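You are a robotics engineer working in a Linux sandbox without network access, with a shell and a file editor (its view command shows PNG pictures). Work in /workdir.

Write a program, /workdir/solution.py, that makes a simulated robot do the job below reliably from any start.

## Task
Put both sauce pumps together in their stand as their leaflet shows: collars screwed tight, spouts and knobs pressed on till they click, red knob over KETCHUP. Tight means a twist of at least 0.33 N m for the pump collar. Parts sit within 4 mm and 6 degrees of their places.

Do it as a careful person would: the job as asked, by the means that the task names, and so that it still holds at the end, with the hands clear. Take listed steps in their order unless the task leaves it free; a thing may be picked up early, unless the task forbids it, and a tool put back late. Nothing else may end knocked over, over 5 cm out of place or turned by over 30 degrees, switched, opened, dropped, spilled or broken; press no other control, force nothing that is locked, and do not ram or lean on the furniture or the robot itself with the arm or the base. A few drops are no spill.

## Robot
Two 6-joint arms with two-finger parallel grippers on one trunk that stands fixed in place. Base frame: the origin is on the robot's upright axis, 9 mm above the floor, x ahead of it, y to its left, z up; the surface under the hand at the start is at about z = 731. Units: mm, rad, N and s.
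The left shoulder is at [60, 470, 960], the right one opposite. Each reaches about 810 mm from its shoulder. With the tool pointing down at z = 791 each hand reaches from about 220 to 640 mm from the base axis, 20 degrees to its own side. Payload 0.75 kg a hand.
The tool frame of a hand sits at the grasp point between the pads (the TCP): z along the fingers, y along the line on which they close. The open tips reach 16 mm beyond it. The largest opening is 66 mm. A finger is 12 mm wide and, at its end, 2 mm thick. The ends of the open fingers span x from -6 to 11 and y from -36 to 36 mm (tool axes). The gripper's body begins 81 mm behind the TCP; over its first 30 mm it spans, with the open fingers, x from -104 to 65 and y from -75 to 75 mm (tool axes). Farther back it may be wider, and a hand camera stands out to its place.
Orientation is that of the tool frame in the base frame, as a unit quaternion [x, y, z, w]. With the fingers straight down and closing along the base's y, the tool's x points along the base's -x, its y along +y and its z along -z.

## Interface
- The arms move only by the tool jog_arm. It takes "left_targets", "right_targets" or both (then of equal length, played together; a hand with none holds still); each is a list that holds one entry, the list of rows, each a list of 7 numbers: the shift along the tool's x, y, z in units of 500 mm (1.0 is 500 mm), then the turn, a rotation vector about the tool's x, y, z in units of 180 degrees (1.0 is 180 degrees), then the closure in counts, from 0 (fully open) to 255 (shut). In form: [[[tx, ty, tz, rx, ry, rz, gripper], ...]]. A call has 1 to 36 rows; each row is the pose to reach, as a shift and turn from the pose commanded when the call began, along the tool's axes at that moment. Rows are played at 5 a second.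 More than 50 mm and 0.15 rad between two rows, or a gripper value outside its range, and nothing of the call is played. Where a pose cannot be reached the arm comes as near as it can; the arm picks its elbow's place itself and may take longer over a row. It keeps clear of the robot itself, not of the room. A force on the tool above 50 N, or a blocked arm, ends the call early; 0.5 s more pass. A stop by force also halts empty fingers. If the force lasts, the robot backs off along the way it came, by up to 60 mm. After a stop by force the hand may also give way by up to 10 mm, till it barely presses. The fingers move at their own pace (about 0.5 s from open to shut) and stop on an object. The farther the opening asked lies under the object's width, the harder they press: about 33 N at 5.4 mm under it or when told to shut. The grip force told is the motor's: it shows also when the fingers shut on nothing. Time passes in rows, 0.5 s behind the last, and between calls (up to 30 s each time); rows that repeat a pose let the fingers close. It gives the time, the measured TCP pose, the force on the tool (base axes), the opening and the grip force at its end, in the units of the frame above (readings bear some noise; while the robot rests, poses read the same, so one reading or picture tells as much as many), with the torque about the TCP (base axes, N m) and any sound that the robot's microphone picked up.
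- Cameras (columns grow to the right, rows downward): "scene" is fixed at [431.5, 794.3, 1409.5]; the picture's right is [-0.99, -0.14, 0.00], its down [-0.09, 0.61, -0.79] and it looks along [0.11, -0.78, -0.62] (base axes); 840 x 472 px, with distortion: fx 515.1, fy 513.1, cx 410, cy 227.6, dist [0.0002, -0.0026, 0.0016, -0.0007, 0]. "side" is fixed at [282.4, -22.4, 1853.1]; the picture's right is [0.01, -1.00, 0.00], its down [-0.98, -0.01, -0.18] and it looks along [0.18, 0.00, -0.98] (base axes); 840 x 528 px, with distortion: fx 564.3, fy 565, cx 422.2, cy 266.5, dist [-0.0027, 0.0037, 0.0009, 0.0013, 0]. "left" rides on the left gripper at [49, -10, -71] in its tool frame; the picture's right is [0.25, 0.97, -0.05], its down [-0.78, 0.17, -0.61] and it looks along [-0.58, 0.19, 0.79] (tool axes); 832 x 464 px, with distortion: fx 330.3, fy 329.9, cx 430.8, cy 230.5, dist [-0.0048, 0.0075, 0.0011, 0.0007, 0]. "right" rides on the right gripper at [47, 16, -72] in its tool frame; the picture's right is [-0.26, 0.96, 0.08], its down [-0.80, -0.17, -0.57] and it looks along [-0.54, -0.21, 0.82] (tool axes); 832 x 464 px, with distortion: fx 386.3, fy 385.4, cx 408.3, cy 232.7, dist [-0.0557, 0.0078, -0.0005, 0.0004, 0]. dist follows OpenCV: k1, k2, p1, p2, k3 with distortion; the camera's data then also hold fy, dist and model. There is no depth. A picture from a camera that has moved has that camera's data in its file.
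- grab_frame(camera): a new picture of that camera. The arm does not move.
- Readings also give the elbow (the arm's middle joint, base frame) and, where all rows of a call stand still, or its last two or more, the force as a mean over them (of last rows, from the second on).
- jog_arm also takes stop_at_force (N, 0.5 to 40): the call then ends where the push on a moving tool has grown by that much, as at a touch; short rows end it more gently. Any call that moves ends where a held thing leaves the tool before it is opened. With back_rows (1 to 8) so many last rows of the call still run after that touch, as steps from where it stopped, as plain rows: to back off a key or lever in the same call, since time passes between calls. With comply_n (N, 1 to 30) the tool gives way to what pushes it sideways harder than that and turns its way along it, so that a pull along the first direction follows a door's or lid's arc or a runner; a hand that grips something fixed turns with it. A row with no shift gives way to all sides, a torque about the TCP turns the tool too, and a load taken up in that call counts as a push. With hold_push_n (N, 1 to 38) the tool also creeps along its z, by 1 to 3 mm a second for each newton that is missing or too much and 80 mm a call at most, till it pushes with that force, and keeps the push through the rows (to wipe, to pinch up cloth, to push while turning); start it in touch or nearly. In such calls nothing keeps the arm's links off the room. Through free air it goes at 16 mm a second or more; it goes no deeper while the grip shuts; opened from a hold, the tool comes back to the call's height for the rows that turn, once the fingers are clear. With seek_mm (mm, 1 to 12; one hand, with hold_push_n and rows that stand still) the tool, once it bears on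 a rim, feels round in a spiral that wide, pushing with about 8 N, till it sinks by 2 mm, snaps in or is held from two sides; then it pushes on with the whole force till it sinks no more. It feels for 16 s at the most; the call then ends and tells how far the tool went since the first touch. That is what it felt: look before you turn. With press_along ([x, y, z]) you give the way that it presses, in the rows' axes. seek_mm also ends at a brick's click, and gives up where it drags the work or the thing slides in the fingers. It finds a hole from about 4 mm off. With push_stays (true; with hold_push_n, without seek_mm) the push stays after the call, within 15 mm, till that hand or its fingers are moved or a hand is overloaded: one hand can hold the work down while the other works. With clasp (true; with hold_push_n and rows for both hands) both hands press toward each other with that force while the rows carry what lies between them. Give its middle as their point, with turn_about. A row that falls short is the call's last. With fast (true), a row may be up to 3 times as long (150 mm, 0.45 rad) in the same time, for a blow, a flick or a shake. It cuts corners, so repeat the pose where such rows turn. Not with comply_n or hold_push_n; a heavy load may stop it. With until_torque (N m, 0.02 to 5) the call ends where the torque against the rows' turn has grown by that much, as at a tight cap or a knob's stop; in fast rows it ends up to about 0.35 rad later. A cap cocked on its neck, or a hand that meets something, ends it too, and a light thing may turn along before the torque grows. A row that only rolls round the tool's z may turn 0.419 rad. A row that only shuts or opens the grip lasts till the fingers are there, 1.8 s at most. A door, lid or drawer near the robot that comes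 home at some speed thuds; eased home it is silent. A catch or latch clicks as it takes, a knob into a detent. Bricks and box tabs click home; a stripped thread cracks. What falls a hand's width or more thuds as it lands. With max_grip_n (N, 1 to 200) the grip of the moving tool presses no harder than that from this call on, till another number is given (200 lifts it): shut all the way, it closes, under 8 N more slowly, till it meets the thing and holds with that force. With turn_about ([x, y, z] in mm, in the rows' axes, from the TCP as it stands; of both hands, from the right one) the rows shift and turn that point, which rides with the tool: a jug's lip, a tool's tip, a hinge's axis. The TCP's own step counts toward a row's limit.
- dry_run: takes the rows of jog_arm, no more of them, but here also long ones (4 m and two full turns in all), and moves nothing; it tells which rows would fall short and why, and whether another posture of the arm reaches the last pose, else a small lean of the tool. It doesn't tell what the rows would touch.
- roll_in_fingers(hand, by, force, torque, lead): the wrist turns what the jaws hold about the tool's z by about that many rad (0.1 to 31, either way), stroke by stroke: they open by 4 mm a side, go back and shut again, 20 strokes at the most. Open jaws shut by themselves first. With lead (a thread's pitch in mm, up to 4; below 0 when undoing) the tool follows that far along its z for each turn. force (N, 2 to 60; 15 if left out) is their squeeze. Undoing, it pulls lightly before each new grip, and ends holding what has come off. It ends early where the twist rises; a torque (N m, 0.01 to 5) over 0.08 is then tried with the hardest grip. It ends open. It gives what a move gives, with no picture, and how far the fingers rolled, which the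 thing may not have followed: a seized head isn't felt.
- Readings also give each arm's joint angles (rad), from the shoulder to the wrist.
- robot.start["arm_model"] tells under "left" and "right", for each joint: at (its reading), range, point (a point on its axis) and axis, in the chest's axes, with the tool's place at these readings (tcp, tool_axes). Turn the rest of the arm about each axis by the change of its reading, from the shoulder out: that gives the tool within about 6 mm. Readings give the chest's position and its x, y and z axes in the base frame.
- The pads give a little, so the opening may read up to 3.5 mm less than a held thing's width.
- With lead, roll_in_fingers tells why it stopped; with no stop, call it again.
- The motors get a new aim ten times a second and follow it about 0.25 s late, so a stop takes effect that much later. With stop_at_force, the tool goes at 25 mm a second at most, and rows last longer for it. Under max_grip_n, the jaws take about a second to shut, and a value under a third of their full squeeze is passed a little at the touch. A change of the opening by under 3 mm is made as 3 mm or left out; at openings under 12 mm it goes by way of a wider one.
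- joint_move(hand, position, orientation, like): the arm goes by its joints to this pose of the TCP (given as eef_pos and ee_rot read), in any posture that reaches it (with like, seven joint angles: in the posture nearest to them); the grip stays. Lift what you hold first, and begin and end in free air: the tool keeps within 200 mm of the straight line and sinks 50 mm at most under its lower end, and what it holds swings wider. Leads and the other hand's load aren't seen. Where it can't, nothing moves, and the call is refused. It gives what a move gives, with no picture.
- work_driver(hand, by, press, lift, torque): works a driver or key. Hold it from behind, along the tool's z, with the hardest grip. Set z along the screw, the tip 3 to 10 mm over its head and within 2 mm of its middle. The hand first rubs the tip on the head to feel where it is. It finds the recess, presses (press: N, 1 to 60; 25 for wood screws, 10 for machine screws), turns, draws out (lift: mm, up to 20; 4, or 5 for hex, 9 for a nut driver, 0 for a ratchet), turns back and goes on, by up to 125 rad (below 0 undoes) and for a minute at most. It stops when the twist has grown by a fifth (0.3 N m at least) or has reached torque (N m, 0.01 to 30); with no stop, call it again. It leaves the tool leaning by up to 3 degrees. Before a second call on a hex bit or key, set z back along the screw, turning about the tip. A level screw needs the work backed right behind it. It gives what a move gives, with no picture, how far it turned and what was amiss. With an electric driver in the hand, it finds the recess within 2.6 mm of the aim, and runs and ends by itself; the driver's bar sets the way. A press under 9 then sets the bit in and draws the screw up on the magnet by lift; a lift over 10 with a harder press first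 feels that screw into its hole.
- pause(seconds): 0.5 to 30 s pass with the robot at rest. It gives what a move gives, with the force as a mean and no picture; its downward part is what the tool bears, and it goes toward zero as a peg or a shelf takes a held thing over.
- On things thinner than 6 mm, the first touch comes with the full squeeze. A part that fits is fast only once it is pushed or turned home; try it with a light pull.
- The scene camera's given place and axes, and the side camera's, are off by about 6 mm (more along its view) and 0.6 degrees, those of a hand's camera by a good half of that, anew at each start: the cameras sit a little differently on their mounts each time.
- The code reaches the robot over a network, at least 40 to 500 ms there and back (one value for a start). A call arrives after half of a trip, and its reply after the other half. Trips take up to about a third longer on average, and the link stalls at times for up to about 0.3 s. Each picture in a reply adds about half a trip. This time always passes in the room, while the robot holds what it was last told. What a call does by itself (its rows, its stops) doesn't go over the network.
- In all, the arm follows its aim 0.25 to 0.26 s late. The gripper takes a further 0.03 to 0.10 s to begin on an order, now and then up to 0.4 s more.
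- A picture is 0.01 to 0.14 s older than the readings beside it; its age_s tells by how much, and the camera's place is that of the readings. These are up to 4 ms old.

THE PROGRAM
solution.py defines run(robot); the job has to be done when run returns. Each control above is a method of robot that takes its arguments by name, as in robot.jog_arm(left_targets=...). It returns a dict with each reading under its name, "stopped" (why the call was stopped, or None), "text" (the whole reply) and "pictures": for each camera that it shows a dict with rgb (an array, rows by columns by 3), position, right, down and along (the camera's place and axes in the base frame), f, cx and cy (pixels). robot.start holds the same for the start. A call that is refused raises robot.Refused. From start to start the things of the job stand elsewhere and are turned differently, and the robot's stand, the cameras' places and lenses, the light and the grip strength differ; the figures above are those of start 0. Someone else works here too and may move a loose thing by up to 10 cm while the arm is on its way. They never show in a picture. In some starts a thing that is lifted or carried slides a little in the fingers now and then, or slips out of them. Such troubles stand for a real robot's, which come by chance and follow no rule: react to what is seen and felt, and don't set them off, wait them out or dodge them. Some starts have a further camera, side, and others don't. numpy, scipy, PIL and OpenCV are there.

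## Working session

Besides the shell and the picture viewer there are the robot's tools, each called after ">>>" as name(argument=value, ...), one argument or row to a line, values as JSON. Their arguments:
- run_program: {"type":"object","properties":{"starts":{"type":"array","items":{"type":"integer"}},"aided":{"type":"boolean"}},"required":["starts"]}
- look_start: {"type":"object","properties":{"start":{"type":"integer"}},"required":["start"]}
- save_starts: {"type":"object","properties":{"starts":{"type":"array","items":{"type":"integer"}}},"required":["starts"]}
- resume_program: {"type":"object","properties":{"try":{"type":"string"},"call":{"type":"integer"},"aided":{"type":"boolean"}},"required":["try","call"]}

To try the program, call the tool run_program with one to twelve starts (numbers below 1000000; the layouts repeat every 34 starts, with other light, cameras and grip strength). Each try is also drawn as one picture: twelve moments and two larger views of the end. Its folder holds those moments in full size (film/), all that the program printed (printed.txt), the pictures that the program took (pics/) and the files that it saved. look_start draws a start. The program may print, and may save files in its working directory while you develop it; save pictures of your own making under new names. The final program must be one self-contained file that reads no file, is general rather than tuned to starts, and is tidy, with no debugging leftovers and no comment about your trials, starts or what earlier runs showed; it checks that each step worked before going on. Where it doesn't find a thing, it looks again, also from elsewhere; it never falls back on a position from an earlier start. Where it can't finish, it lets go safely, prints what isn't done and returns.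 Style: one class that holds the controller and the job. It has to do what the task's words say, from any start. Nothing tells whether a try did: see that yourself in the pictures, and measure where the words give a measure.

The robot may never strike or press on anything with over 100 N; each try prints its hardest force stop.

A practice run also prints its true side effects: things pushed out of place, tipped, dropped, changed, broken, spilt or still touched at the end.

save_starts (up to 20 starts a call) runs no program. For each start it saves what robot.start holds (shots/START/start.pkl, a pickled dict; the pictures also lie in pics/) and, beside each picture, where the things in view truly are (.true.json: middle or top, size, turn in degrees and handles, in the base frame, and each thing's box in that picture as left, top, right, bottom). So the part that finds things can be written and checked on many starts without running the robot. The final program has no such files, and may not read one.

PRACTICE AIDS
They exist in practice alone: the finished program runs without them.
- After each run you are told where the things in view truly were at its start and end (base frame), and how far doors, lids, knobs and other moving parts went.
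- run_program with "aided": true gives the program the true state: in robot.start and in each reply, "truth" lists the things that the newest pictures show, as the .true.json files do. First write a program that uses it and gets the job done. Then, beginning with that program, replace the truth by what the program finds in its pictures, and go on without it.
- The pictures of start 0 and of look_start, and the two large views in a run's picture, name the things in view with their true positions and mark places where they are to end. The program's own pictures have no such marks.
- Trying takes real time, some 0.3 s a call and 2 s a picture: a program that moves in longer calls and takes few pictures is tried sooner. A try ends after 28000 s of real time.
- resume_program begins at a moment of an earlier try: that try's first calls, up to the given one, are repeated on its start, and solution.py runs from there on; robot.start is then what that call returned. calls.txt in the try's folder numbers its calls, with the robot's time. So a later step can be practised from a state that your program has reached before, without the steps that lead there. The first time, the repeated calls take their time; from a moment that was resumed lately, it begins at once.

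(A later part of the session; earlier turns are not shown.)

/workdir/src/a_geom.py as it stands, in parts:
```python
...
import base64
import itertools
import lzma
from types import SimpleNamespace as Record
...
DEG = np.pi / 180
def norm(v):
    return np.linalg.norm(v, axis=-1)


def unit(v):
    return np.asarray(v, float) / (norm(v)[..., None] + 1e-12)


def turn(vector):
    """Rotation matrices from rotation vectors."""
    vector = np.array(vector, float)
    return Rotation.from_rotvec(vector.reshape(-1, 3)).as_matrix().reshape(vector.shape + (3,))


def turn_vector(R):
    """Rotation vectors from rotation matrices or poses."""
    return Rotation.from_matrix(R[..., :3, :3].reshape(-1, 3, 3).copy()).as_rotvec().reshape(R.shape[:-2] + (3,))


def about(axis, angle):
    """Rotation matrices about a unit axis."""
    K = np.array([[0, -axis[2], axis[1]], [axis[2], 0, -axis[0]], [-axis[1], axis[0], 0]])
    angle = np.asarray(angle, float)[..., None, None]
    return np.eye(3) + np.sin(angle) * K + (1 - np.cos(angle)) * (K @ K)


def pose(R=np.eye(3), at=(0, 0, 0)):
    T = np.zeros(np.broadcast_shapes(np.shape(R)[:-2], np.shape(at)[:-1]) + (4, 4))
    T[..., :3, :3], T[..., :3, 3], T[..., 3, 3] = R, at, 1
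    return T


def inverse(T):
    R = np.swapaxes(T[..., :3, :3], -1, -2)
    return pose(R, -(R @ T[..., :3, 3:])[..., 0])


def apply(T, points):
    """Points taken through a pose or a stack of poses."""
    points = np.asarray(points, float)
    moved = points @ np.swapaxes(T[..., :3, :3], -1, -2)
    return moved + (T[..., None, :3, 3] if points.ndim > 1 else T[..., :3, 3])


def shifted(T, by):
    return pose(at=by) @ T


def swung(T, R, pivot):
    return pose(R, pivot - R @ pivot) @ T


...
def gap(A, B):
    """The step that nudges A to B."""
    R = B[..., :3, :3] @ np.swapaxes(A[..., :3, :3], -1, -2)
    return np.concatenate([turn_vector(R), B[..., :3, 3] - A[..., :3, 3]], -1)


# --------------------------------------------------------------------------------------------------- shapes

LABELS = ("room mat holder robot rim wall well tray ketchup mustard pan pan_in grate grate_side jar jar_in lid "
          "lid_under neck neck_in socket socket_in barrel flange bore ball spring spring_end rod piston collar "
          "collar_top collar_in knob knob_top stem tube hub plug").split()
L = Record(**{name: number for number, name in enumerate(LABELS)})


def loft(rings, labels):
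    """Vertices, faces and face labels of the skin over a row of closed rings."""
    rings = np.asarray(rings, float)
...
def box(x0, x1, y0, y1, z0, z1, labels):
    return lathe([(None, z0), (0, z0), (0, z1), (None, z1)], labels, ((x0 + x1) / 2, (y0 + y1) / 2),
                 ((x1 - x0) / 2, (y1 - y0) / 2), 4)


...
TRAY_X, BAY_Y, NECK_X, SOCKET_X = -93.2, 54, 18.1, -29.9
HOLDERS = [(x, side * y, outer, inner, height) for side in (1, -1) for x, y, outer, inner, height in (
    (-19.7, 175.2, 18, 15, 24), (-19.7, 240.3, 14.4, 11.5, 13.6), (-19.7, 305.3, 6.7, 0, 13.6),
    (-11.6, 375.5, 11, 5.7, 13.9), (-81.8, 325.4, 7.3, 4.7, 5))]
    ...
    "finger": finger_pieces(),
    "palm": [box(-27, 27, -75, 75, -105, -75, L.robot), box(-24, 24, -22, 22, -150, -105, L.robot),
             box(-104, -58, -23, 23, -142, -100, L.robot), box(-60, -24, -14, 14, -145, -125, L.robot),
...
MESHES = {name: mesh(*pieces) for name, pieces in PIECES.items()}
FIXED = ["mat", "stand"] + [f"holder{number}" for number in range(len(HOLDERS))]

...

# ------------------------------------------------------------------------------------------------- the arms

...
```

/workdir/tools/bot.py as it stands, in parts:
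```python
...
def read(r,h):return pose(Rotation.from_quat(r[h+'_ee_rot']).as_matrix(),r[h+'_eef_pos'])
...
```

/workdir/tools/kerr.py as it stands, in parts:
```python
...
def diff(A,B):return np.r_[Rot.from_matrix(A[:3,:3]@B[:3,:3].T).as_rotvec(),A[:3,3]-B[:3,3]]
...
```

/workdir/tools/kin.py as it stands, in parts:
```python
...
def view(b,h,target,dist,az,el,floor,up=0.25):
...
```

```bash
cd /workdir
df -h /workdir /tmp /dev/shm | cat; python - <<'E'
import pickle,numpy as np
np.set_printoptions(precision=2,suppress=True,linewidth=200)
for k,x in pickle.load(open('/workdir/v/kerr.pkl','rb')).items():print(k,'off',np.degrees(x[:6]),'cam',np.degrees(x[6:9]),x[9:12],'\n  comp',np.degrees(x[12:18]),'lash',np.degrees(x[18:]))
E
grep -n "table\|platform" tools/synth.py | cut -c1-400; sed -n 150,200p tools/render.py | cut -c1-260; python - <<'E'
import sys;sys.path[:0]=['/workdir/tools','/workdir/src']
from bot import *
for s in range(0,34,3):
    r=pickle.load(open(f'/workdir/shots/{s}/start.pkl','rb'));print(s,r['left_eef_pos'],r['left_ee_rot'],r['right_eef_pos'],list(r['pictures']),np.array(r['pictures']['scene']['position']))
E
```

```text
Filesystem      Size  Used Avail Use% Mounted on
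/dev/vda        252G  8.1G   74G  10% /
/dev/vda        252G  8.1G   74G  10% /
tmpfs           3.9G     0  3.9G   0% /dev/shm
(6, 'left') off [-0.15 -0.45 -0.15  0.09 -0.91  1.36] cam [0.09 0.14 0.37] [-2.43  1.88  2.58] 
  comp [ 0.    0.01  0.21  0.3  -0.17  0.  ] lash [-0.   -0.05 -0.02  0.   -0.01  0.  ]
(6, 'right') off [ 0.41 -0.22 -0.27 -0.82 -0.31 -6.46] cam [ 0.08  0.53 -0.2 ] [ 0.67 -0.69  6.13] 
  comp [-0.    0.02  0.09  0.32  0.08  0.  ] lash [ 0.   -0.02 -0.03 -0.03 -0.05  0.  ]
(3, 'left') off [ 0.78  0.25  0.97 -1.37  2.71  3.66] cam [ 0.08 -0.26  0.13] [ 0.97  1.35 -3.54] 
  comp [ 0.    0.05 -0.66  0.58  0.49  0.  ] lash [-0.    0.03  0.11 -0.08  0.04  0.  ]
(3, 'right') off [ 0.85  0.   -0.15 -2.24 -0.6  -0.67] cam [0.13 0.18 0.04] [-0.51  3.09  0.45] 
  comp [ 0.    0.    0.1   0.16 -0.28 -0.  ] lash [-0.    0.   -0.02 -0.04  0.04  0.  ]
53:    items=[(n,I,0) for n in FIXED]+[('table',pose(about(Z,G(0,.04)),(G(10,20),G(0,40),0)),0),('platform',pose(about(Z,G(0,.04)),base+[140,0,-130]),0),('leaf1',pose(about(Y,.52),(lx,Un(5,35),-7)),0),('leaf2',pose(about(Y,.52),(lx,-Un(5,35),-7)),0),('foot',pose(at=(lx,0,0)),0)]
    for l in range(5):
        D,H,W=a.shape[:3];glTexImage3D(GL_TEXTURE_3D,l,GL_RGBA8,W,H,D,0,GL_RGBA,GL_UNSIGNED_BYTE,a)
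        if l<4:b=cv2.resize(a.reshape(D*H,W,4),None,fx=.5,fy=.5,interpolation=cv2.INTER_AREA).reshape(D//2,2,-1);a=cv2.addWeighted(b[:,0],.5,b[:,1],.5,0).reshape(D//2,H//2,W//2,4)
    glTexParameteri(GL_TEXTURE_3D,GL_TEXTURE_MAX_LEVEL,4);glUseProgram(PS);glUniform3f(U(PS,'v0'),*v0);glUniform3f(U(PS,'vs'),*(1/(np.array(VD)*cell)));glUniform1f(U(PS,'cell'),cell)
def draw(p,G,items,C,f,cx,cy,w,h):
    Pm=np.array([[2*f/w,0,2*(cx+.5)/w-1,0],[0,2*f/h,2*(cy+.5)/h-1,0],[0,0,1.002,-10],[0,0,1,0]]);I=inverse(C);glUseProgram(p);glUniformMatrix4fv(U(p,'VP'),1,True,(Pm@I).astype('f'))
    glEnable(GL_DEPTH_TEST);glClear(GL_COLOR_BUFFER_BIT|GL_DEPTH_BUFFER_BIT);pl=unit(np.array([Pm[3]+Pm[0],Pm[3]-Pm[0],Pm[3]+Pm[1],Pm[3]-Pm[1]])[:,:3])
    for k,T,y in items:
        if (pl@apply(I@T,LAB[k].middle)).min()<-LAB[k].radius*1.1:continue
        glUniformMatrix4fv(U(p,'M'),1,True,T.astype('f'))
        if k=='knob' and p==PG:glUniform1i(U(p,'yellow'),y)
        glBindVertexArray(G[k][0]);glDrawArrays(GL_TRIANGLES,0,G[k][1])
def setup(w,h,ss=1.5):
    W,H=int(w*ss),int(h*ss);FB.update(g=fbo((0,1,2),W,H,GL_RGBA32F),s=fbo((7,),W,H,GL_RGBA32F),l=fbo((8,),w,h,GL_RGBA8),w=w,h=h,ss=ss)
def labels(items,C,f,cx,cy):
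    w,h=FB['w'],FB['h'];glBindFramebuffer(GL_FRAMEBUFFER,FB['l']);glViewport(0,0,w,h);draw(PL,GL_,items,C,f,cx,cy,w,h)
    return np.frombuffer(glReadPixels(0,0,w,h,GL_RGBA,GL_UNSIGNED_BYTE),'u1').reshape(h,w,4)[...,0].copy()
def colour(items,look,C,f,cx,cy):
    w,h,ss=FB['w'],FB['h'],FB['ss'];W,H=int(w*ss),int(h*ss);glBindFramebuffer(GL_FRAMEBUFFER,FB['g']);glViewport(0,0,W,H);glUseProgram(PG)
    glUniform4fv(U(PG,'mats'),16,look.mats.astype('f'));glUniform3f(U(PG,'seed'),*look.seed);glUniform1f(U(PG,'cloud'),look.cloud);glUniform1i(U(PG,'atlas'),5);glUniform1i(U(PG,'noise'),6);draw(PG,GV,items,C,f,cx,cy,w,h)
    glBindFramebuffer(GL_FRAMEBUFFER,FB['s']);glDisable(GL_DEPTH_TEST);glUseProgram(PS);glActiveTexture(GL_TEXTURE3);glBindTexture(GL_TEXTURE_2D,ENV[look.env])
    for k,n in enumerate(('ga','gb','gc','env','vox')):glUniform1i(U(PS,n),k)
    for n,v in(('eye',C[:3,3]),('amb',look.amb),('gnd',look.mats[TABLE,:3]*.45+look.mats[MAT,:3]*.3),('matc',look.mats[MAT,:3]+.02)):glUniform3f(U(PS,n),*v)
    for n in('gloss','envk','envrot','bgk'):glUniform1f(U(PS,n),getattr(look,n))
    glUniformMatrix3fv(U(PS,'ray'),1,True,(C[:3,:3]@np.array([[1/ss/f,0,-(cx+.5)/f],[0,1/ss/f,-(cy+.5)/f],[0,0,1]])).astype('f'));glUniform4fv(U(PS,'ld'),5,look.ld.astype('f'));glUniform3fv(U(PS,'lc'),5,look.lc.astype('f'))
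    glDrawArrays(GL_TRIANGLES,0,3);a=np.empty((H,W,4),'f');glReadPixels(0,0,W,H,GL_RGBA,GL_FLOAT,a)
    return cv2.resize(np.minimum(np.nan_to_num(a,copy=False),3),(w,h),interpolation=cv2.INTER_AREA)[...,:3]
0 [372.7, 188.5, 1008.8] [0.003, 1.0, 0.007, -0.009] [332.9, -115.2, 1011.5] ['scene', 'right', 'left', 'side'] [ 431.5  794.3 1409.5]
3 [278.8, 77.5, 1062.2] [0.001, 1.0, 0.01, -0.005] [366.3, -199.7, 1026.0] ['scene', 'right', 'left', 'side'] [ 174.1  665.9 1480.8]
6 [334.5, 114.2, 1047.9] [0.003, 1.0, 0.009, -0.007] [314.4, -161.5, 1047.4] ['scene', 'right', 'left', 'side'] [1077.1 -199.4 1635.9]
9 [320.0, 151.0, 1056.8] [0.003, 1.0, 0.008, -0.006] [266.9, -111.8, 1071.5] ['scene', 'right', 'left', 'side'] [ 322.5  792.1 1430.8]
12 [315.5, 161.0, 1101.0] [0.002, 1.0, 0.008, -0.008] [374.8, -182.2, 986.9] ['scene', 'right', 'left', 'side'] [  98.7 -533.  1708.4]
15 [287.0, 34.5, 1047.9] [0.003, 1.0, 0.01, -0.005] [408.6, -260.5, 1044.0] ['scene', 'right', 'left', 'side'] [ 440.5  696.6 1433.3]
18 [342.9, 85.2, 1040.2] [0.001, 1.0, 0.01, -0.008] [298.2, -190.7, 1080.9] ['scene', 'right', 'left', 'side'] [  54.5 -451.5 1704.4]
21 [303.6, 182.8, 1114.3] [0.001, 1.0, 0.008, -0.007] [335.4, -105.2, 984.3] ['scene', 'right', 'left', 'side'] [ 324.8  775.9 1447.2]
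24 [263.9, 120.0, 1067.9] [0.002, 1.0, 0.01, -0.005] [259.5, -126.8, 1081.6] ['scene', 'right', 'left', 'side'] [ 228.  -726.3 1563.6]
27 [339.7, 94.7, 987.3] [0.002, 1.0, 0.01, -0.008] [331.0, -255.6, 1083.5] ['scene', 'right', 'left', 'side'] [ 884.9  456.  1580.7]
30 [363.4, 206.3, 1051.3] [0.001, 1.0, 0.007, -0.01] [345.5, -60.9, 988.8] ['scene', 'right', 'left', 'side'] [-640.3  992.4 1914.7]
33 [321.6, 148.4, 1032.2] [0.002, 1.0, 0.009, -0.007] [354.2, -221.6, 1053.1] ['scene', 'right', 'left', 'side'] [1104.    60.9 1615.2]
```

```bash
cd /workdir; cp src/a_geom.py tools/geom0.py; python - <<'E'
s=open('src/a_geom.py').read()
i=s.index('# ------------------------------------------------------------------------------------------------- the arms')
open('/tmp/a_head.py','w').write(s[:i])
E
mkdir -p code; cp /tmp/a_head.py code/a_geom.py; python - <<'E'
p='/workdir/code/a_geom.py';s=open(p).read()
s=s.replace("import itertools\n","import io\nimport itertools\n")
a=s.index('    "palm": [box(');b=s.index('}\nMESHES')
s=s[:a]+'''    "leaflets": [box(0, 2, -470, 470, 0, 305, L.room)],\n'''+s[b:]
s=s.replace('''FIXED = ["mat", "stand"] + [f"holder{number}" for number in range(len(HOLDERS))]''','''FIXED = ["stand", "mat"] + [f"holder{number}" for number in range(len(HOLDERS))]''')
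s=s.replace('''def about(axis, angle):
    """Rotation matrices about a unit axis."""
    K = np.array([[0, -axis[2], axis[1]], [axis[2], 0, -axis[0]], [-axis[1], axis[0], 0]])
    angle = np.asarray(angle, float)[..., None, None]
''','''def skew(v):
    return np.array([[0, -v[2], v[1]], [v[2], 0, -v[0]], [-v[1], v[0], 0]])


def about(axis, angle):
    """Rotation matrices about a unit axis."""
    K, angle = skew(axis), np.asarray(angle, float)[..., None, None]
''')
s=s.replace('''def pose(R=np.eye(3)''','''def angle_between(a, b):
    return np.arccos(np.clip((unit(a) * unit(b)).sum(-1), -1, 1))


def aligning(a, b):
    """The shortest rotation that takes direction a to direction b."""
    return turn(unit(np.cross(a, b) + 1e-7 * Y) * angle_between(a, b))


def pose(R=np.eye(3)''')
s=s.replace('''    return np.concatenate([turn_vector(R), B[..., :3, 3] - A[..., :3, 3]], -1)
''','''    return np.concatenate([turn_vector(R), B[..., :3, 3] - A[..., :3, 3]], -1)


def span(A, B, lever=200):
    """How far apart two poses are, with the turn counted at a lever."""
    step = gap(A, B)
    return np.maximum(lever * norm(step[..., :3]), norm(step[..., 3:]))


def heading(T):
    """The turn about z that comes nearest to a rotation."""
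    return np.arctan2(T[..., 1, 0] - T[..., 0, 1], T[..., 0, 0] + T[..., 1, 1])
''')
open(p,'w').write(s)
E
cat > code/b_sight.py <<'E'
# ------------------------------------------------------------------------------------------------- pictures

CHANNELS = (32, 48, 64, 64, 64)
COLOUR_MIX = np.array([[1.4, 8, 0], [1.4, -8, -8], [1.4, 0, 8]], "f")
BEYOND = 255


def load_net():
    """The net's layers as (weights, bias); the weights are stored as whole steps."""
    shapes = [(48, 32), (288, 32)]
    for a, b in zip(CHANNELS, CHANNELS[1:]):
        shapes += [(4 * a, b), (9 * b, b), (9 * b, b)]
    for a, b in zip(CHANNELS[::-1], CHANNELS[-2::-1]):
        shapes += [(a, b), (9 * b, b)]
    data, layers = io.BytesIO(lzma.decompress(base64.b85decode("".join(WEIGHTS.split())))), []
    for rows, columns in shapes + [(32, len(LABELS))]:
        step, bias = np.frombuffer(data.read(4 * columns), "<f2").astype("f").reshape(2, -1)
        layers.append((np.frombuffer(data.read(rows * columns), "i1").reshape(rows, columns) * step, bias))
    return layers


def segment(net, rgb):
    """The label of each pixel of an upright picture."""
    layers = iter(net)

    def relu(x):
        return np.maximum(x, 0)

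    def mix(x):
        weights, bias = next(layers)
        return (x.reshape(-1, len(weights)) @ weights + bias).reshape(*x.shape[:2], -1)

    def convolve(x):
        (weights, bias), (h, w, c) = next(layers), x.shape
        flat, y = np.pad(x, ((1, 2), (1, 1), (0, 0))).reshape(-1, c), np.tile(bias, (h * (w + 2), 1))
        for k, tap in enumerate(weights.reshape(9, c, -1)):
            y += flat[k // 3 * (w + 2) + k % 3:][:len(y)] @ tap
        return y.reshape(h, w + 2, -1)[:, :w]

    height, width = rgb.shape[:2]
    x = np.pad(rgb, ((0, -height % 32), (0, -width % 32), (0, 0)), "edge").astype("f")
    x = np.pad((np.sqrt(x / 255) - .62) @ COLOUR_MIX, ((1, 1), (1, 1), (0, 0)))
    x, finer = relu(convolve(relu(mix(np.lib.stride_tricks.sliding_window_view(x, (4, 4, 3))[::2, ::2])))), []
    for _ in CHANNELS[1:]:
        finer.append(x)
        x = relu(mix(x.reshape(x.shape[0] // 2, 2, x.shape[1] // 2, -1).swapaxes(1, 2)))
        x = relu(x + convolve(relu(convolve(x))))
    while finer:
        x = relu(finer.pop() + cv2.resize(mix(relu(x)), None, fx=2, fy=2))
        x = x + convolve(x)
    return cv2.resize(mix(x), None, fx=2, fy=2).argmax(2)[:height, :width].astype("u1")


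def camera_pose(picture):
    axes = np.transpose([picture["right"], picture["down"], picture["along"]])
    return pose(turn(turn_vector(axes)), picture["position"])


def develop(net, picture):
    """A view: the picture as a pinhole camera would take it, with its labels."""
    rgb, focal, cx, cy = np.ascontiguousarray(picture["rgb"], "u1"), picture["f"], picture["cx"], picture["cy"]
    real, ideal = (np.array([[focal, 0, cx], [0, fy, cy], [0, 0, 1]]) for fy in (picture.get("fy", focal), focal))
    distortion = np.array(picture.get("dist", np.zeros(5)), float)
    maps = cv2.initUndistortRectifyMap(real, distortion, None, ideal, rgb.shape[1::-1], cv2.CV_32FC1)
    rgb = cv2.remap(rgb, *maps, cv2.INTER_CUBIC, borderMode=cv2.BORDER_REPLICATE)
    quarters = round(np.arctan2(picture["right"][2], -picture["down"][2]) / (90 * DEG))
    labels = np.rot90(segment(net, np.rot90(rgb, quarters)), -quarters)
    labels = np.pad(np.where(labels == L.mustard, L.ketchup, labels)[3:-3, 3:-3], 3, constant_values=BEYOND)
    return Record(rgb=rgb, labels=labels, focal=focal, centre=np.array([cx, cy]), camera=None)


def labels_at(view, points):
    """The labels at points (x, y) of the plane one unit before the camera."""
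    column, row = np.moveaxis((points * view.focal + view.centre + .5).astype(int), -1, 0)
    return view.labels[row.clip(0, view.labels.shape[0] - 1), column.clip(0, view.labels.shape[1] - 1)]


def rays_through(view, rows, columns):
    return np.c_[(np.c_[columns, rows] - view.centre) / view.focal, np.ones(len(rows))]


def edge_offsets(view, edge, reach):
    """By how many pixels the borders in a view lie outside an outline, and how far each can be trusted."""
    steps, each = reach[:, None] * np.linspace(-1, 1, 42), np.arange(len(reach))
    points = (edge.P[:, :2] / edge.P[:, 2:])[:, None] + edge.normal[:, None] * steps[..., None] / view.focal
    found = labels_at(view, points)
    beyond = labels_at(view, points[:, 1:] + edge.normal[:, None] * 1.5 / view.focal)
    inside = found == edge.inside[:, None]
    expected = (found[:, 1:] == edge.outside[:, None]) | (beyond == edge.outside[:, None])
    likely = expected | (np.maximum(beyond, found[:, 1:]) <= L.holder) & (edge.inside[:, None] > L.holder)
    middles = (steps[:, 1:] + steps[:, :-1]) / 2
    doubt = np.where(inside[:, :-1] & ~inside[:, 1:] & likely, np.abs(middles) + ~expected * reach[:, None] / 2, np.inf)
    best = doubt.argmin(1)
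    trust = np.isfinite(doubt[each, best]) * np.where(expected[each, best], 1, .4)
    hidden = (found[:, 14:28] == BEYOND) | (found[:, 14:28] == L.robot) & (edge.inside[:, None] != L.robot)
    return middles[each, best], trust, hidden.any(1)


E
cat > code/c_arms.py <<'E'
# ------------------------------------------------------------------------------------------------- the arms

HANDS = ("left", "right")
SIDE = {"left": 1, "right": -1}
UPPER_ARM, FOREARM, HAND, WIDE_OPEN = np.array([60., 0, 300]), 300, 199.7, 66
JOINT_LOW, JOINT_HIGH = np.array([-3, -1.78, .07, -3, -1.8, -3]), np.array([3, 1.19, 3, 3, 2.15, 3])
STIFFNESS = np.array([45, 265, 227, 25, 60, 12]) * 1000.
MIRROR = np.diag([1., -1, 1, 1])
DOWN = np.diag([-1., 1, -1])


def links(shoulder, q):
    """Poses of the upper arm, the forearm, the rolled forearm and the tool at joint angles q (..., 6)."""
    upper = pose(about(Z, q[..., 0]) @ about(Y, q[..., 1]), shoulder)
    fore = upper @ pose(about(Y, q[..., 2] - np.pi / 2), UPPER_ARM)
    rolled = fore @ pose(about(X, q[..., 3]), FOREARM * X)
    tool = rolled @ pose(about(Y, q[..., 4]) @ about(X, q[..., 5])) @ pose(about(Y, np.pi / 2), HAND * X)
    return upper, fore, rolled, tool


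def joints(shoulder, T, near=np.zeros(6)):
    """Joint angles for tool poses, and the angle by which they keep off their limits (below 0: out of reach)."""
    wrist = T[..., :3, 3] - HAND * T[..., :3, 2] - shoulder
    upper, lean = norm(UPPER_ARM), np.arctan2(UPPER_ARM[0], UPPER_ARM[2])
    stretch = (norm(wrist) ** 2 - upper ** 2 - FOREARM ** 2) / (2 * upper * FOREARM)
    bend = np.arccos(np.clip(stretch, -1, .99))
    swing = np.arctan2(wrist[..., 1], wrist[..., 0])
    pitch = (np.arctan2(norm(wrist[..., :2]), wrist[..., 2]) - lean
             - np.arctan2(FOREARM * np.sin(bend), upper + FOREARM * np.cos(bend)))
    M = about(Y, np.pi / 2 - pitch - bend - lean) @ about(Z, -swing) @ T[..., :3, :3] @ about(Y, -np.pi / 2)
    one, other = (np.stack([swing, pitch, bend + lean, np.arctan2(sign * M[..., 1, 0], -sign * M[..., 2, 0]),
                            sign * np.arccos(np.clip(M[..., 0, 0], -1, 1)),
                            np.arctan2(sign * M[..., 0, 1], sign * M[..., 0, 2])], -1) for sign in (1, -1))
    q = np.where((norm(one - near) < norm(other - near))[..., None], one, other)
    return q, np.minimum(np.minimum(q - JOINT_LOW, JOINT_HIGH - q).min(-1), 3 * (.975 - stretch))


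def joint_twists(shoulder, q):
    """Each joint's axis and the speed that it gives to the point at the origin, as columns."""
    upper, fore, rolled, tool = links(shoulder, q)
    axes = np.array([Z, upper[:3, 1], upper[:3, 1], fore[:3, 0], rolled[:3, 1], tool[:3, 2]])
    return np.r_[axes.T, np.cross([shoulder, shoulder, fore[:3, 3]] + [rolled[:3, 3]] * 3, axes).T]


def sag_and_play(q):
    """How far the joints hang beyond their aim by their weight, and how far friction holds them back."""
    upper, fore, rolled, tool = links(np.zeros(3), q)
    hand = .08 * tool[..., :3, 2]
    forearm = hand + .452 * fore[..., :3, 0]
    whole = forearm + .00261 * fore[..., :3, 3]
    load = np.stack([9.81 * (np.cross(Z, lever) * axis).sum(-1) for lever, axis in (
        (whole, Z), (whole, upper[..., :3, 1]), (forearm, upper[..., :3, 1]), (hand, fore[..., :3, 0]),
        (hand, rolled[..., :3, 1]), (hand, Z))], -1)
    return ((load * [0, .123, .11, 1.2, .5, 0] + [0, .1, 0, 0, 0, 0]) * DEG,
            (np.abs(load) * [0, .06, 0, 0, 0, 0] + [.24, .15, .37, .12, .1, .12]) * DEG)


def joint_line(stops, step=.025):
    """Joint angles every few steps on straight lines through some stops."""
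    stops = np.array(stops)
    way = np.r_[0, np.cumsum(norm(np.diff(stops, axis=0) * [1, 1, .7, .35, .35, .25]) + 1e-9)]
    marks = np.linspace(0, way[-1], int(way[-1] / step) + 2)
    return np.transpose([np.interp(marks, way, angles) for angles in stops.T])


def tool_axes(azimuth, tilt, bank=0):
    """The tool leaning from straight down toward an azimuth, with the camera on its near side."""
    return about(Z, azimuth) @ about(X, bank) @ about(Y, -np.asarray(tilt, float)) @ DOWN


def balls_in(x0, x1, y0, y1, z0, z1, radius):
    """Balls (x, y, z, radius) that fill a box, with a little to spare."""
    rows = [np.linspace(a + radius, b - radius, max(round((b - a) / radius / 1.5), 1))
            for a, b in ((x0, x1), (y0, y1), (z0, z1))]
    return [(*centre, radius * 1.15 + 3) for centre in itertools.product(*rows)]


def finger_balls():
    found, levels = [], [-64, -50, -39.5, 16.7]
    for z in (16.7, 14, 11, 7.5, 3.5, -1, -6, -12, -19, -27, -36, -46, -56, -66):
        spare = max(10 - z, 0) / 25
        x0, x1 = np.interp(z, levels, [-24, -27, -21.9, -1.8]), np.interp(z, levels, [26, 28, 19, 8.3])
        faces = np.interp(z, levels, [8.9, 7, 5.65, .16]), np.interp(z, levels, [24.6, 24.6, 24.6, 1.15])
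        found += [(x, y, z + .109 * y, spare) for x in np.linspace(x0, x1, 3) for y in faces[z > 12:]]
    return np.array(found)


FINGER_BALLS = finger_balls()
PALM_BALLS = np.array(balls_in(-27, 27, -75, 75, -108, -80, 14) + balls_in(-104, -24, -23, 23, -145, -100, 20)
                      + balls_in(-30, 30, -32, 32, -230, -108, 27) + balls_in(27, 65, -24, 24, -111, -72, 10))


def hand_balls(opening):
    finger = FINGER_BALLS + [0, opening / 2, 0, 0]
    return np.r_[finger, finger @ MIRROR, PALM_BALLS]


E
cat > code/d_parts.py <<'E'
# ------------------------------------------------------------------------------------------------ the parts

TABLE_Z, ROUND = -8.2, 24


def solid(z0, z1, outer=0, inner=-9999, at=(0, 0), half=(0, 0)):
    """What lies between two heights and between two distances from a rectangle."""
    return Record(at=np.array([*at, (z0 + z1) / 2], "f"), half=np.array([*half, (z1 - z0) / 2], "f"),
                  inner=inner, outer=outer)


def distance_to(body, points):
    def corner(a, b):
        return np.hypot(np.maximum(a, 0), np.maximum(b, 0)) + np.minimum(np.maximum(a, b), 0)

    x, y, z = (np.abs(points[..., k] - body.at[k]) - body.half[k] for k in range(3))
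    radius = corner(x, y)
    return corner(np.maximum(radius - body.outer, body.inner - radius), z)


SOLIDS = {
    "stand": [solid(0, 84.2, half=(59.4, 111.8)), solid(0, 10.8, 0, -2.9, (TRAY_X, 0), (31.6, 107)),
              solid(0, 6, at=(-32.6, 0), half=(92, 111.8))]
             + [solid(0, height, outer, at=(x, y)) for x, y, outer, _, height in HOLDERS],
    "mat": [solid(-99, -1.5, at=(-19.9, 0), half=(159.9, 410.2)), solid(-999, TABLE_Z - 1.5, half=(999, 999))],
    "leaflets": [solid(0, 315, at=(95, 0), half=(105, 480))],
    "platform": [solid(0, 838, half=(205, 720))],
    "pan": [solid(0, 14, 5, 2.1, half=(21.5, 95)), solid(0, 3, 4, half=(21.5, 95))],
    "grate": [solid(0, 5, half=(21.5, 94.5))] + [solid(0, 16, at=(x, 0), half=(1.2, 94.5)) for x in (-20.3, 20.3)],
    "jar": [solid(0, 92, 7, 4.4, half=(43, 38)), solid(0, 3, 6, half=(43, 38))],
    "lid": [solid(0, 8.1, half=(52, 47)), solid(8, 24.6, 18.9, at=(NECK_X, 0)), solid(8, 22.5, 10.4, at=(SOCKET_X, 0))],
    "barrel": [solid(0, 85, 13.7), solid(85, 95, 17.5, 12)],
    "ball": [solid(0, 16, 7.5)],
    "spring": [solid(0, 50, 10)],
    "plunger": [solid(0, 13, 10.3), solid(13, 73, 5.9)],
    "collar": [solid(0, 26.5, 24.4)],
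    "knob": [solid(0, 15, 13.9), solid(15, 30, 21)],
    "spout": [solid(14.3, 33, 8.5), solid(0, 52, 4.65), solid(47.6, 57, 4.65, at=(-30, 0), half=(26, 0)),
              solid(33.7, 50, 4.65, at=(-62, 0))],
}


def grips(point, width, azimuths=(0,), tilts=range(-170, 181, 10), banks=(0,), beyond=8, lowest=-99, cost=0, play=9):
    """Grips that pinch a part at a point, with the tips so far beyond it but not under a lowest height.

    Each is (tool pose in the part, width, opening on the way there, cost); the angles are in degrees.
    """
    found = []
    for azimuth, tilt, bank in itertools.product(azimuths, tilts, banks):
        T = pose(tool_axes(azimuth * DEG, tilt * DEG, bank * DEG), point) @ pose(at=(-3.2, 0, beyond - 16.7))
        rise = max(lowest - apply(T, [(-1.8, 0, 16.7), (8.3, 0, 16.7)])[:, 2].min(), 0)
        for extra, more in ((play, 0), (.6 * play, .8))[:1 + (play > 6)]:
            found.append((shifted(T, rise * Z), width, min(width + 2 * extra, WIDE_OPEN), cost + more))
    return found


def part_kind(name, host, seat, mouth, drop, turns, ups, holds):
    """What is known of a kind of part.

    It belongs at a seat in its host. On the way down it first meets the assembly at the height of its mouth
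    above that seat, and it is let go at the height of its drop. It looks the same so many times in a turn about
    z, and it can rest with any of the ups pointing up.
    """
    shape, random = MESHES[name], np.random.default_rng(0)
    likes = pose(about(Z, np.arange(turns) * 2 * np.pi / turns))
    flips = {"ball": np.arange(0, 71, 10), "spring": np.array([0, 180])}.get(name, np.zeros(1))
    likes = (likes[:, None] @ swung(np.eye(4), about(Y, -flips * DEG), shape.middle)).reshape(-1, 4, 4)
    rests = [pose(R, -(R @ shape.middle) * [1, 1, 0] - (shape.V @ R[2]).min() * Z)
             for R in (aligning(np.array(up, float), Z) for up in ups)]
    corners = shape.V[shape.F]
    area = norm(np.cross(corners[:, 1] - corners[:, 0], corners[:, 2] - corners[:, 0]))
    share = area / np.bincount(shape.labels, area)[shape.labels] ** .7
    face = np.searchsorted(np.cumsum(share), (np.arange(96) + .5) / 96 * share.sum())
    dots = (corners[face] * random.dirichlet([1, 1, 1], 96)[..., None]).sum(1)
    cloud = (corners[:, None] * random.dirichlet([.4] * 3, (len(corners), 24))[..., None]).sum(2).reshape(-1, 3)
    cloud = cloud[np.unique((cloud / (3 + shape.radius / 6)).round(), True, axis=0)[1]]
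    poses, widths, openings, costs = (np.array(column) for column in zip(*holds))
    return Record(name=name, host=host, seat=np.array(seat, float), mouth=mouth, drop=drop, turns=turns, likes=likes,
                  rests=np.array(rests), shape=shape, labels=np.unique(shape.labels), dots=dots,
                  dot_labels=shape.labels[face], cloud=cloud, grips=poses, widths=widths, openings=openings, costs=costs)


LEANS, AROUND = range(-70, 71, 5), range(0, 360, 15)
KINDS = {kind.name: kind for kind in (
    part_kind("pan", "stand", (TRAY_X, 0, 6.1), 4.7, 1, 2, [Z, -Z],
              sum((grips((-25.1, y, 10), 2.8, (90, 270), LEANS, lowest=5.5, cost=abs(y) / 15, play=5)
                   for y in (-40, -20, 0, 20, 40)), grips((0, 98.6, 10), 2.8, (0, 180), LEANS, lowest=5.5, cost=6, play=5))),
    part_kind("grate", "pan", (0, 0, 3.1), 11, 0, 2, [Z, -Z],
              sum((grips((0, y, 14.8), 33, (0, 180), LEANS, beyond=6, cost=abs(y) / 20, play=2.3)
                   for y in (-26, 0, 26)), [])),
    part_kind("jar", "stand", (0, BAY_Y, 6.1), 78.1, 0, 2, [Z, X, Y],
              grips((48.8, 0, 87), 2.4, (90, 270), LEANS, lowest=80.5, play=6)
              + grips((0, 43.8, 87), 2.4, (0, 180), LEANS, lowest=80.5, play=6)),
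    part_kind("lid", "jar", (0, 0, 86), 6, 0, 1, [Z],
              grips((NECK_X, 0, 19), 37.4, AROUND, range(-40, 61, 10), beyond=7, lowest=10.5)),
    part_kind("barrel", "lid", (NECK_X, 0, -60.4), 85, 7, ROUND, [Z, (1, 0, -.046), -Z],
              grips((0, 0, 90), 35, beyond=9, lowest=81)),
    part_kind("ball", "barrel", (0, 0, 5), 93, 93, ROUND, [Z],
              grips((0, 0, 8), 16, tilts=(0,), beyond=5.5)),
    part_kind("spring", "barrel", (0, 0, 18.3), 76.7, 50, ROUND, [Z, X],
              grips((0, 0, 41), 20, beyond=7.5)),
    part_kind("plunger", "barrel", (0, 0, 68.3), 26.7, 1, ROUND, [Z, (1, 0, .075)],
              grips((0, 0, 58), 11.8, beyond=9) + grips((0, 0, 50), 11.8, beyond=5.5, cost=1)),
    part_kind("collar", "lid", (NECK_X, 0, 11.7), 69, 6, ROUND, [Z, X, -Z],
              grips((0, 0, 15), 48.6, beyond=8)),
    part_kind("knob", "plunger", (0, 0, 60), 13, 8, ROUND, [Z, X, -Z, (.9, 0, .43)],
              grips((0, 0, 21), 42, beyond=8)),
    part_kind("spout", "lid", (SOCKET_X, 0, 8.2), 14.3, 0, 1, [(.08, 1, 0), (.08, -1, 0), Z],
              grips((0, 0, 26), 17, AROUND, range(-90, 91, 10), beyond=6.5)),
)}


def nearest_like(kind, W, like):
    """Of the poses in which a part looks as at W, the one that is turned most like another."""
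    if kind.name == "ball":
        return shifted(like, apply(W, kind.shape.middle) - apply(like, kind.shape.middle))
    poses = W @ kind.likes
    W = poses[(poses[:, :3, :3] * like[:3, :3]).sum((1, 2)).argmax()]
    return W @ pose(about(Z, heading(inverse(W) @ like))) if kind.turns == ROUND else W


E
tail -n 3 /tmp/train11.log; ls data | wc -l
```

```text
18
```

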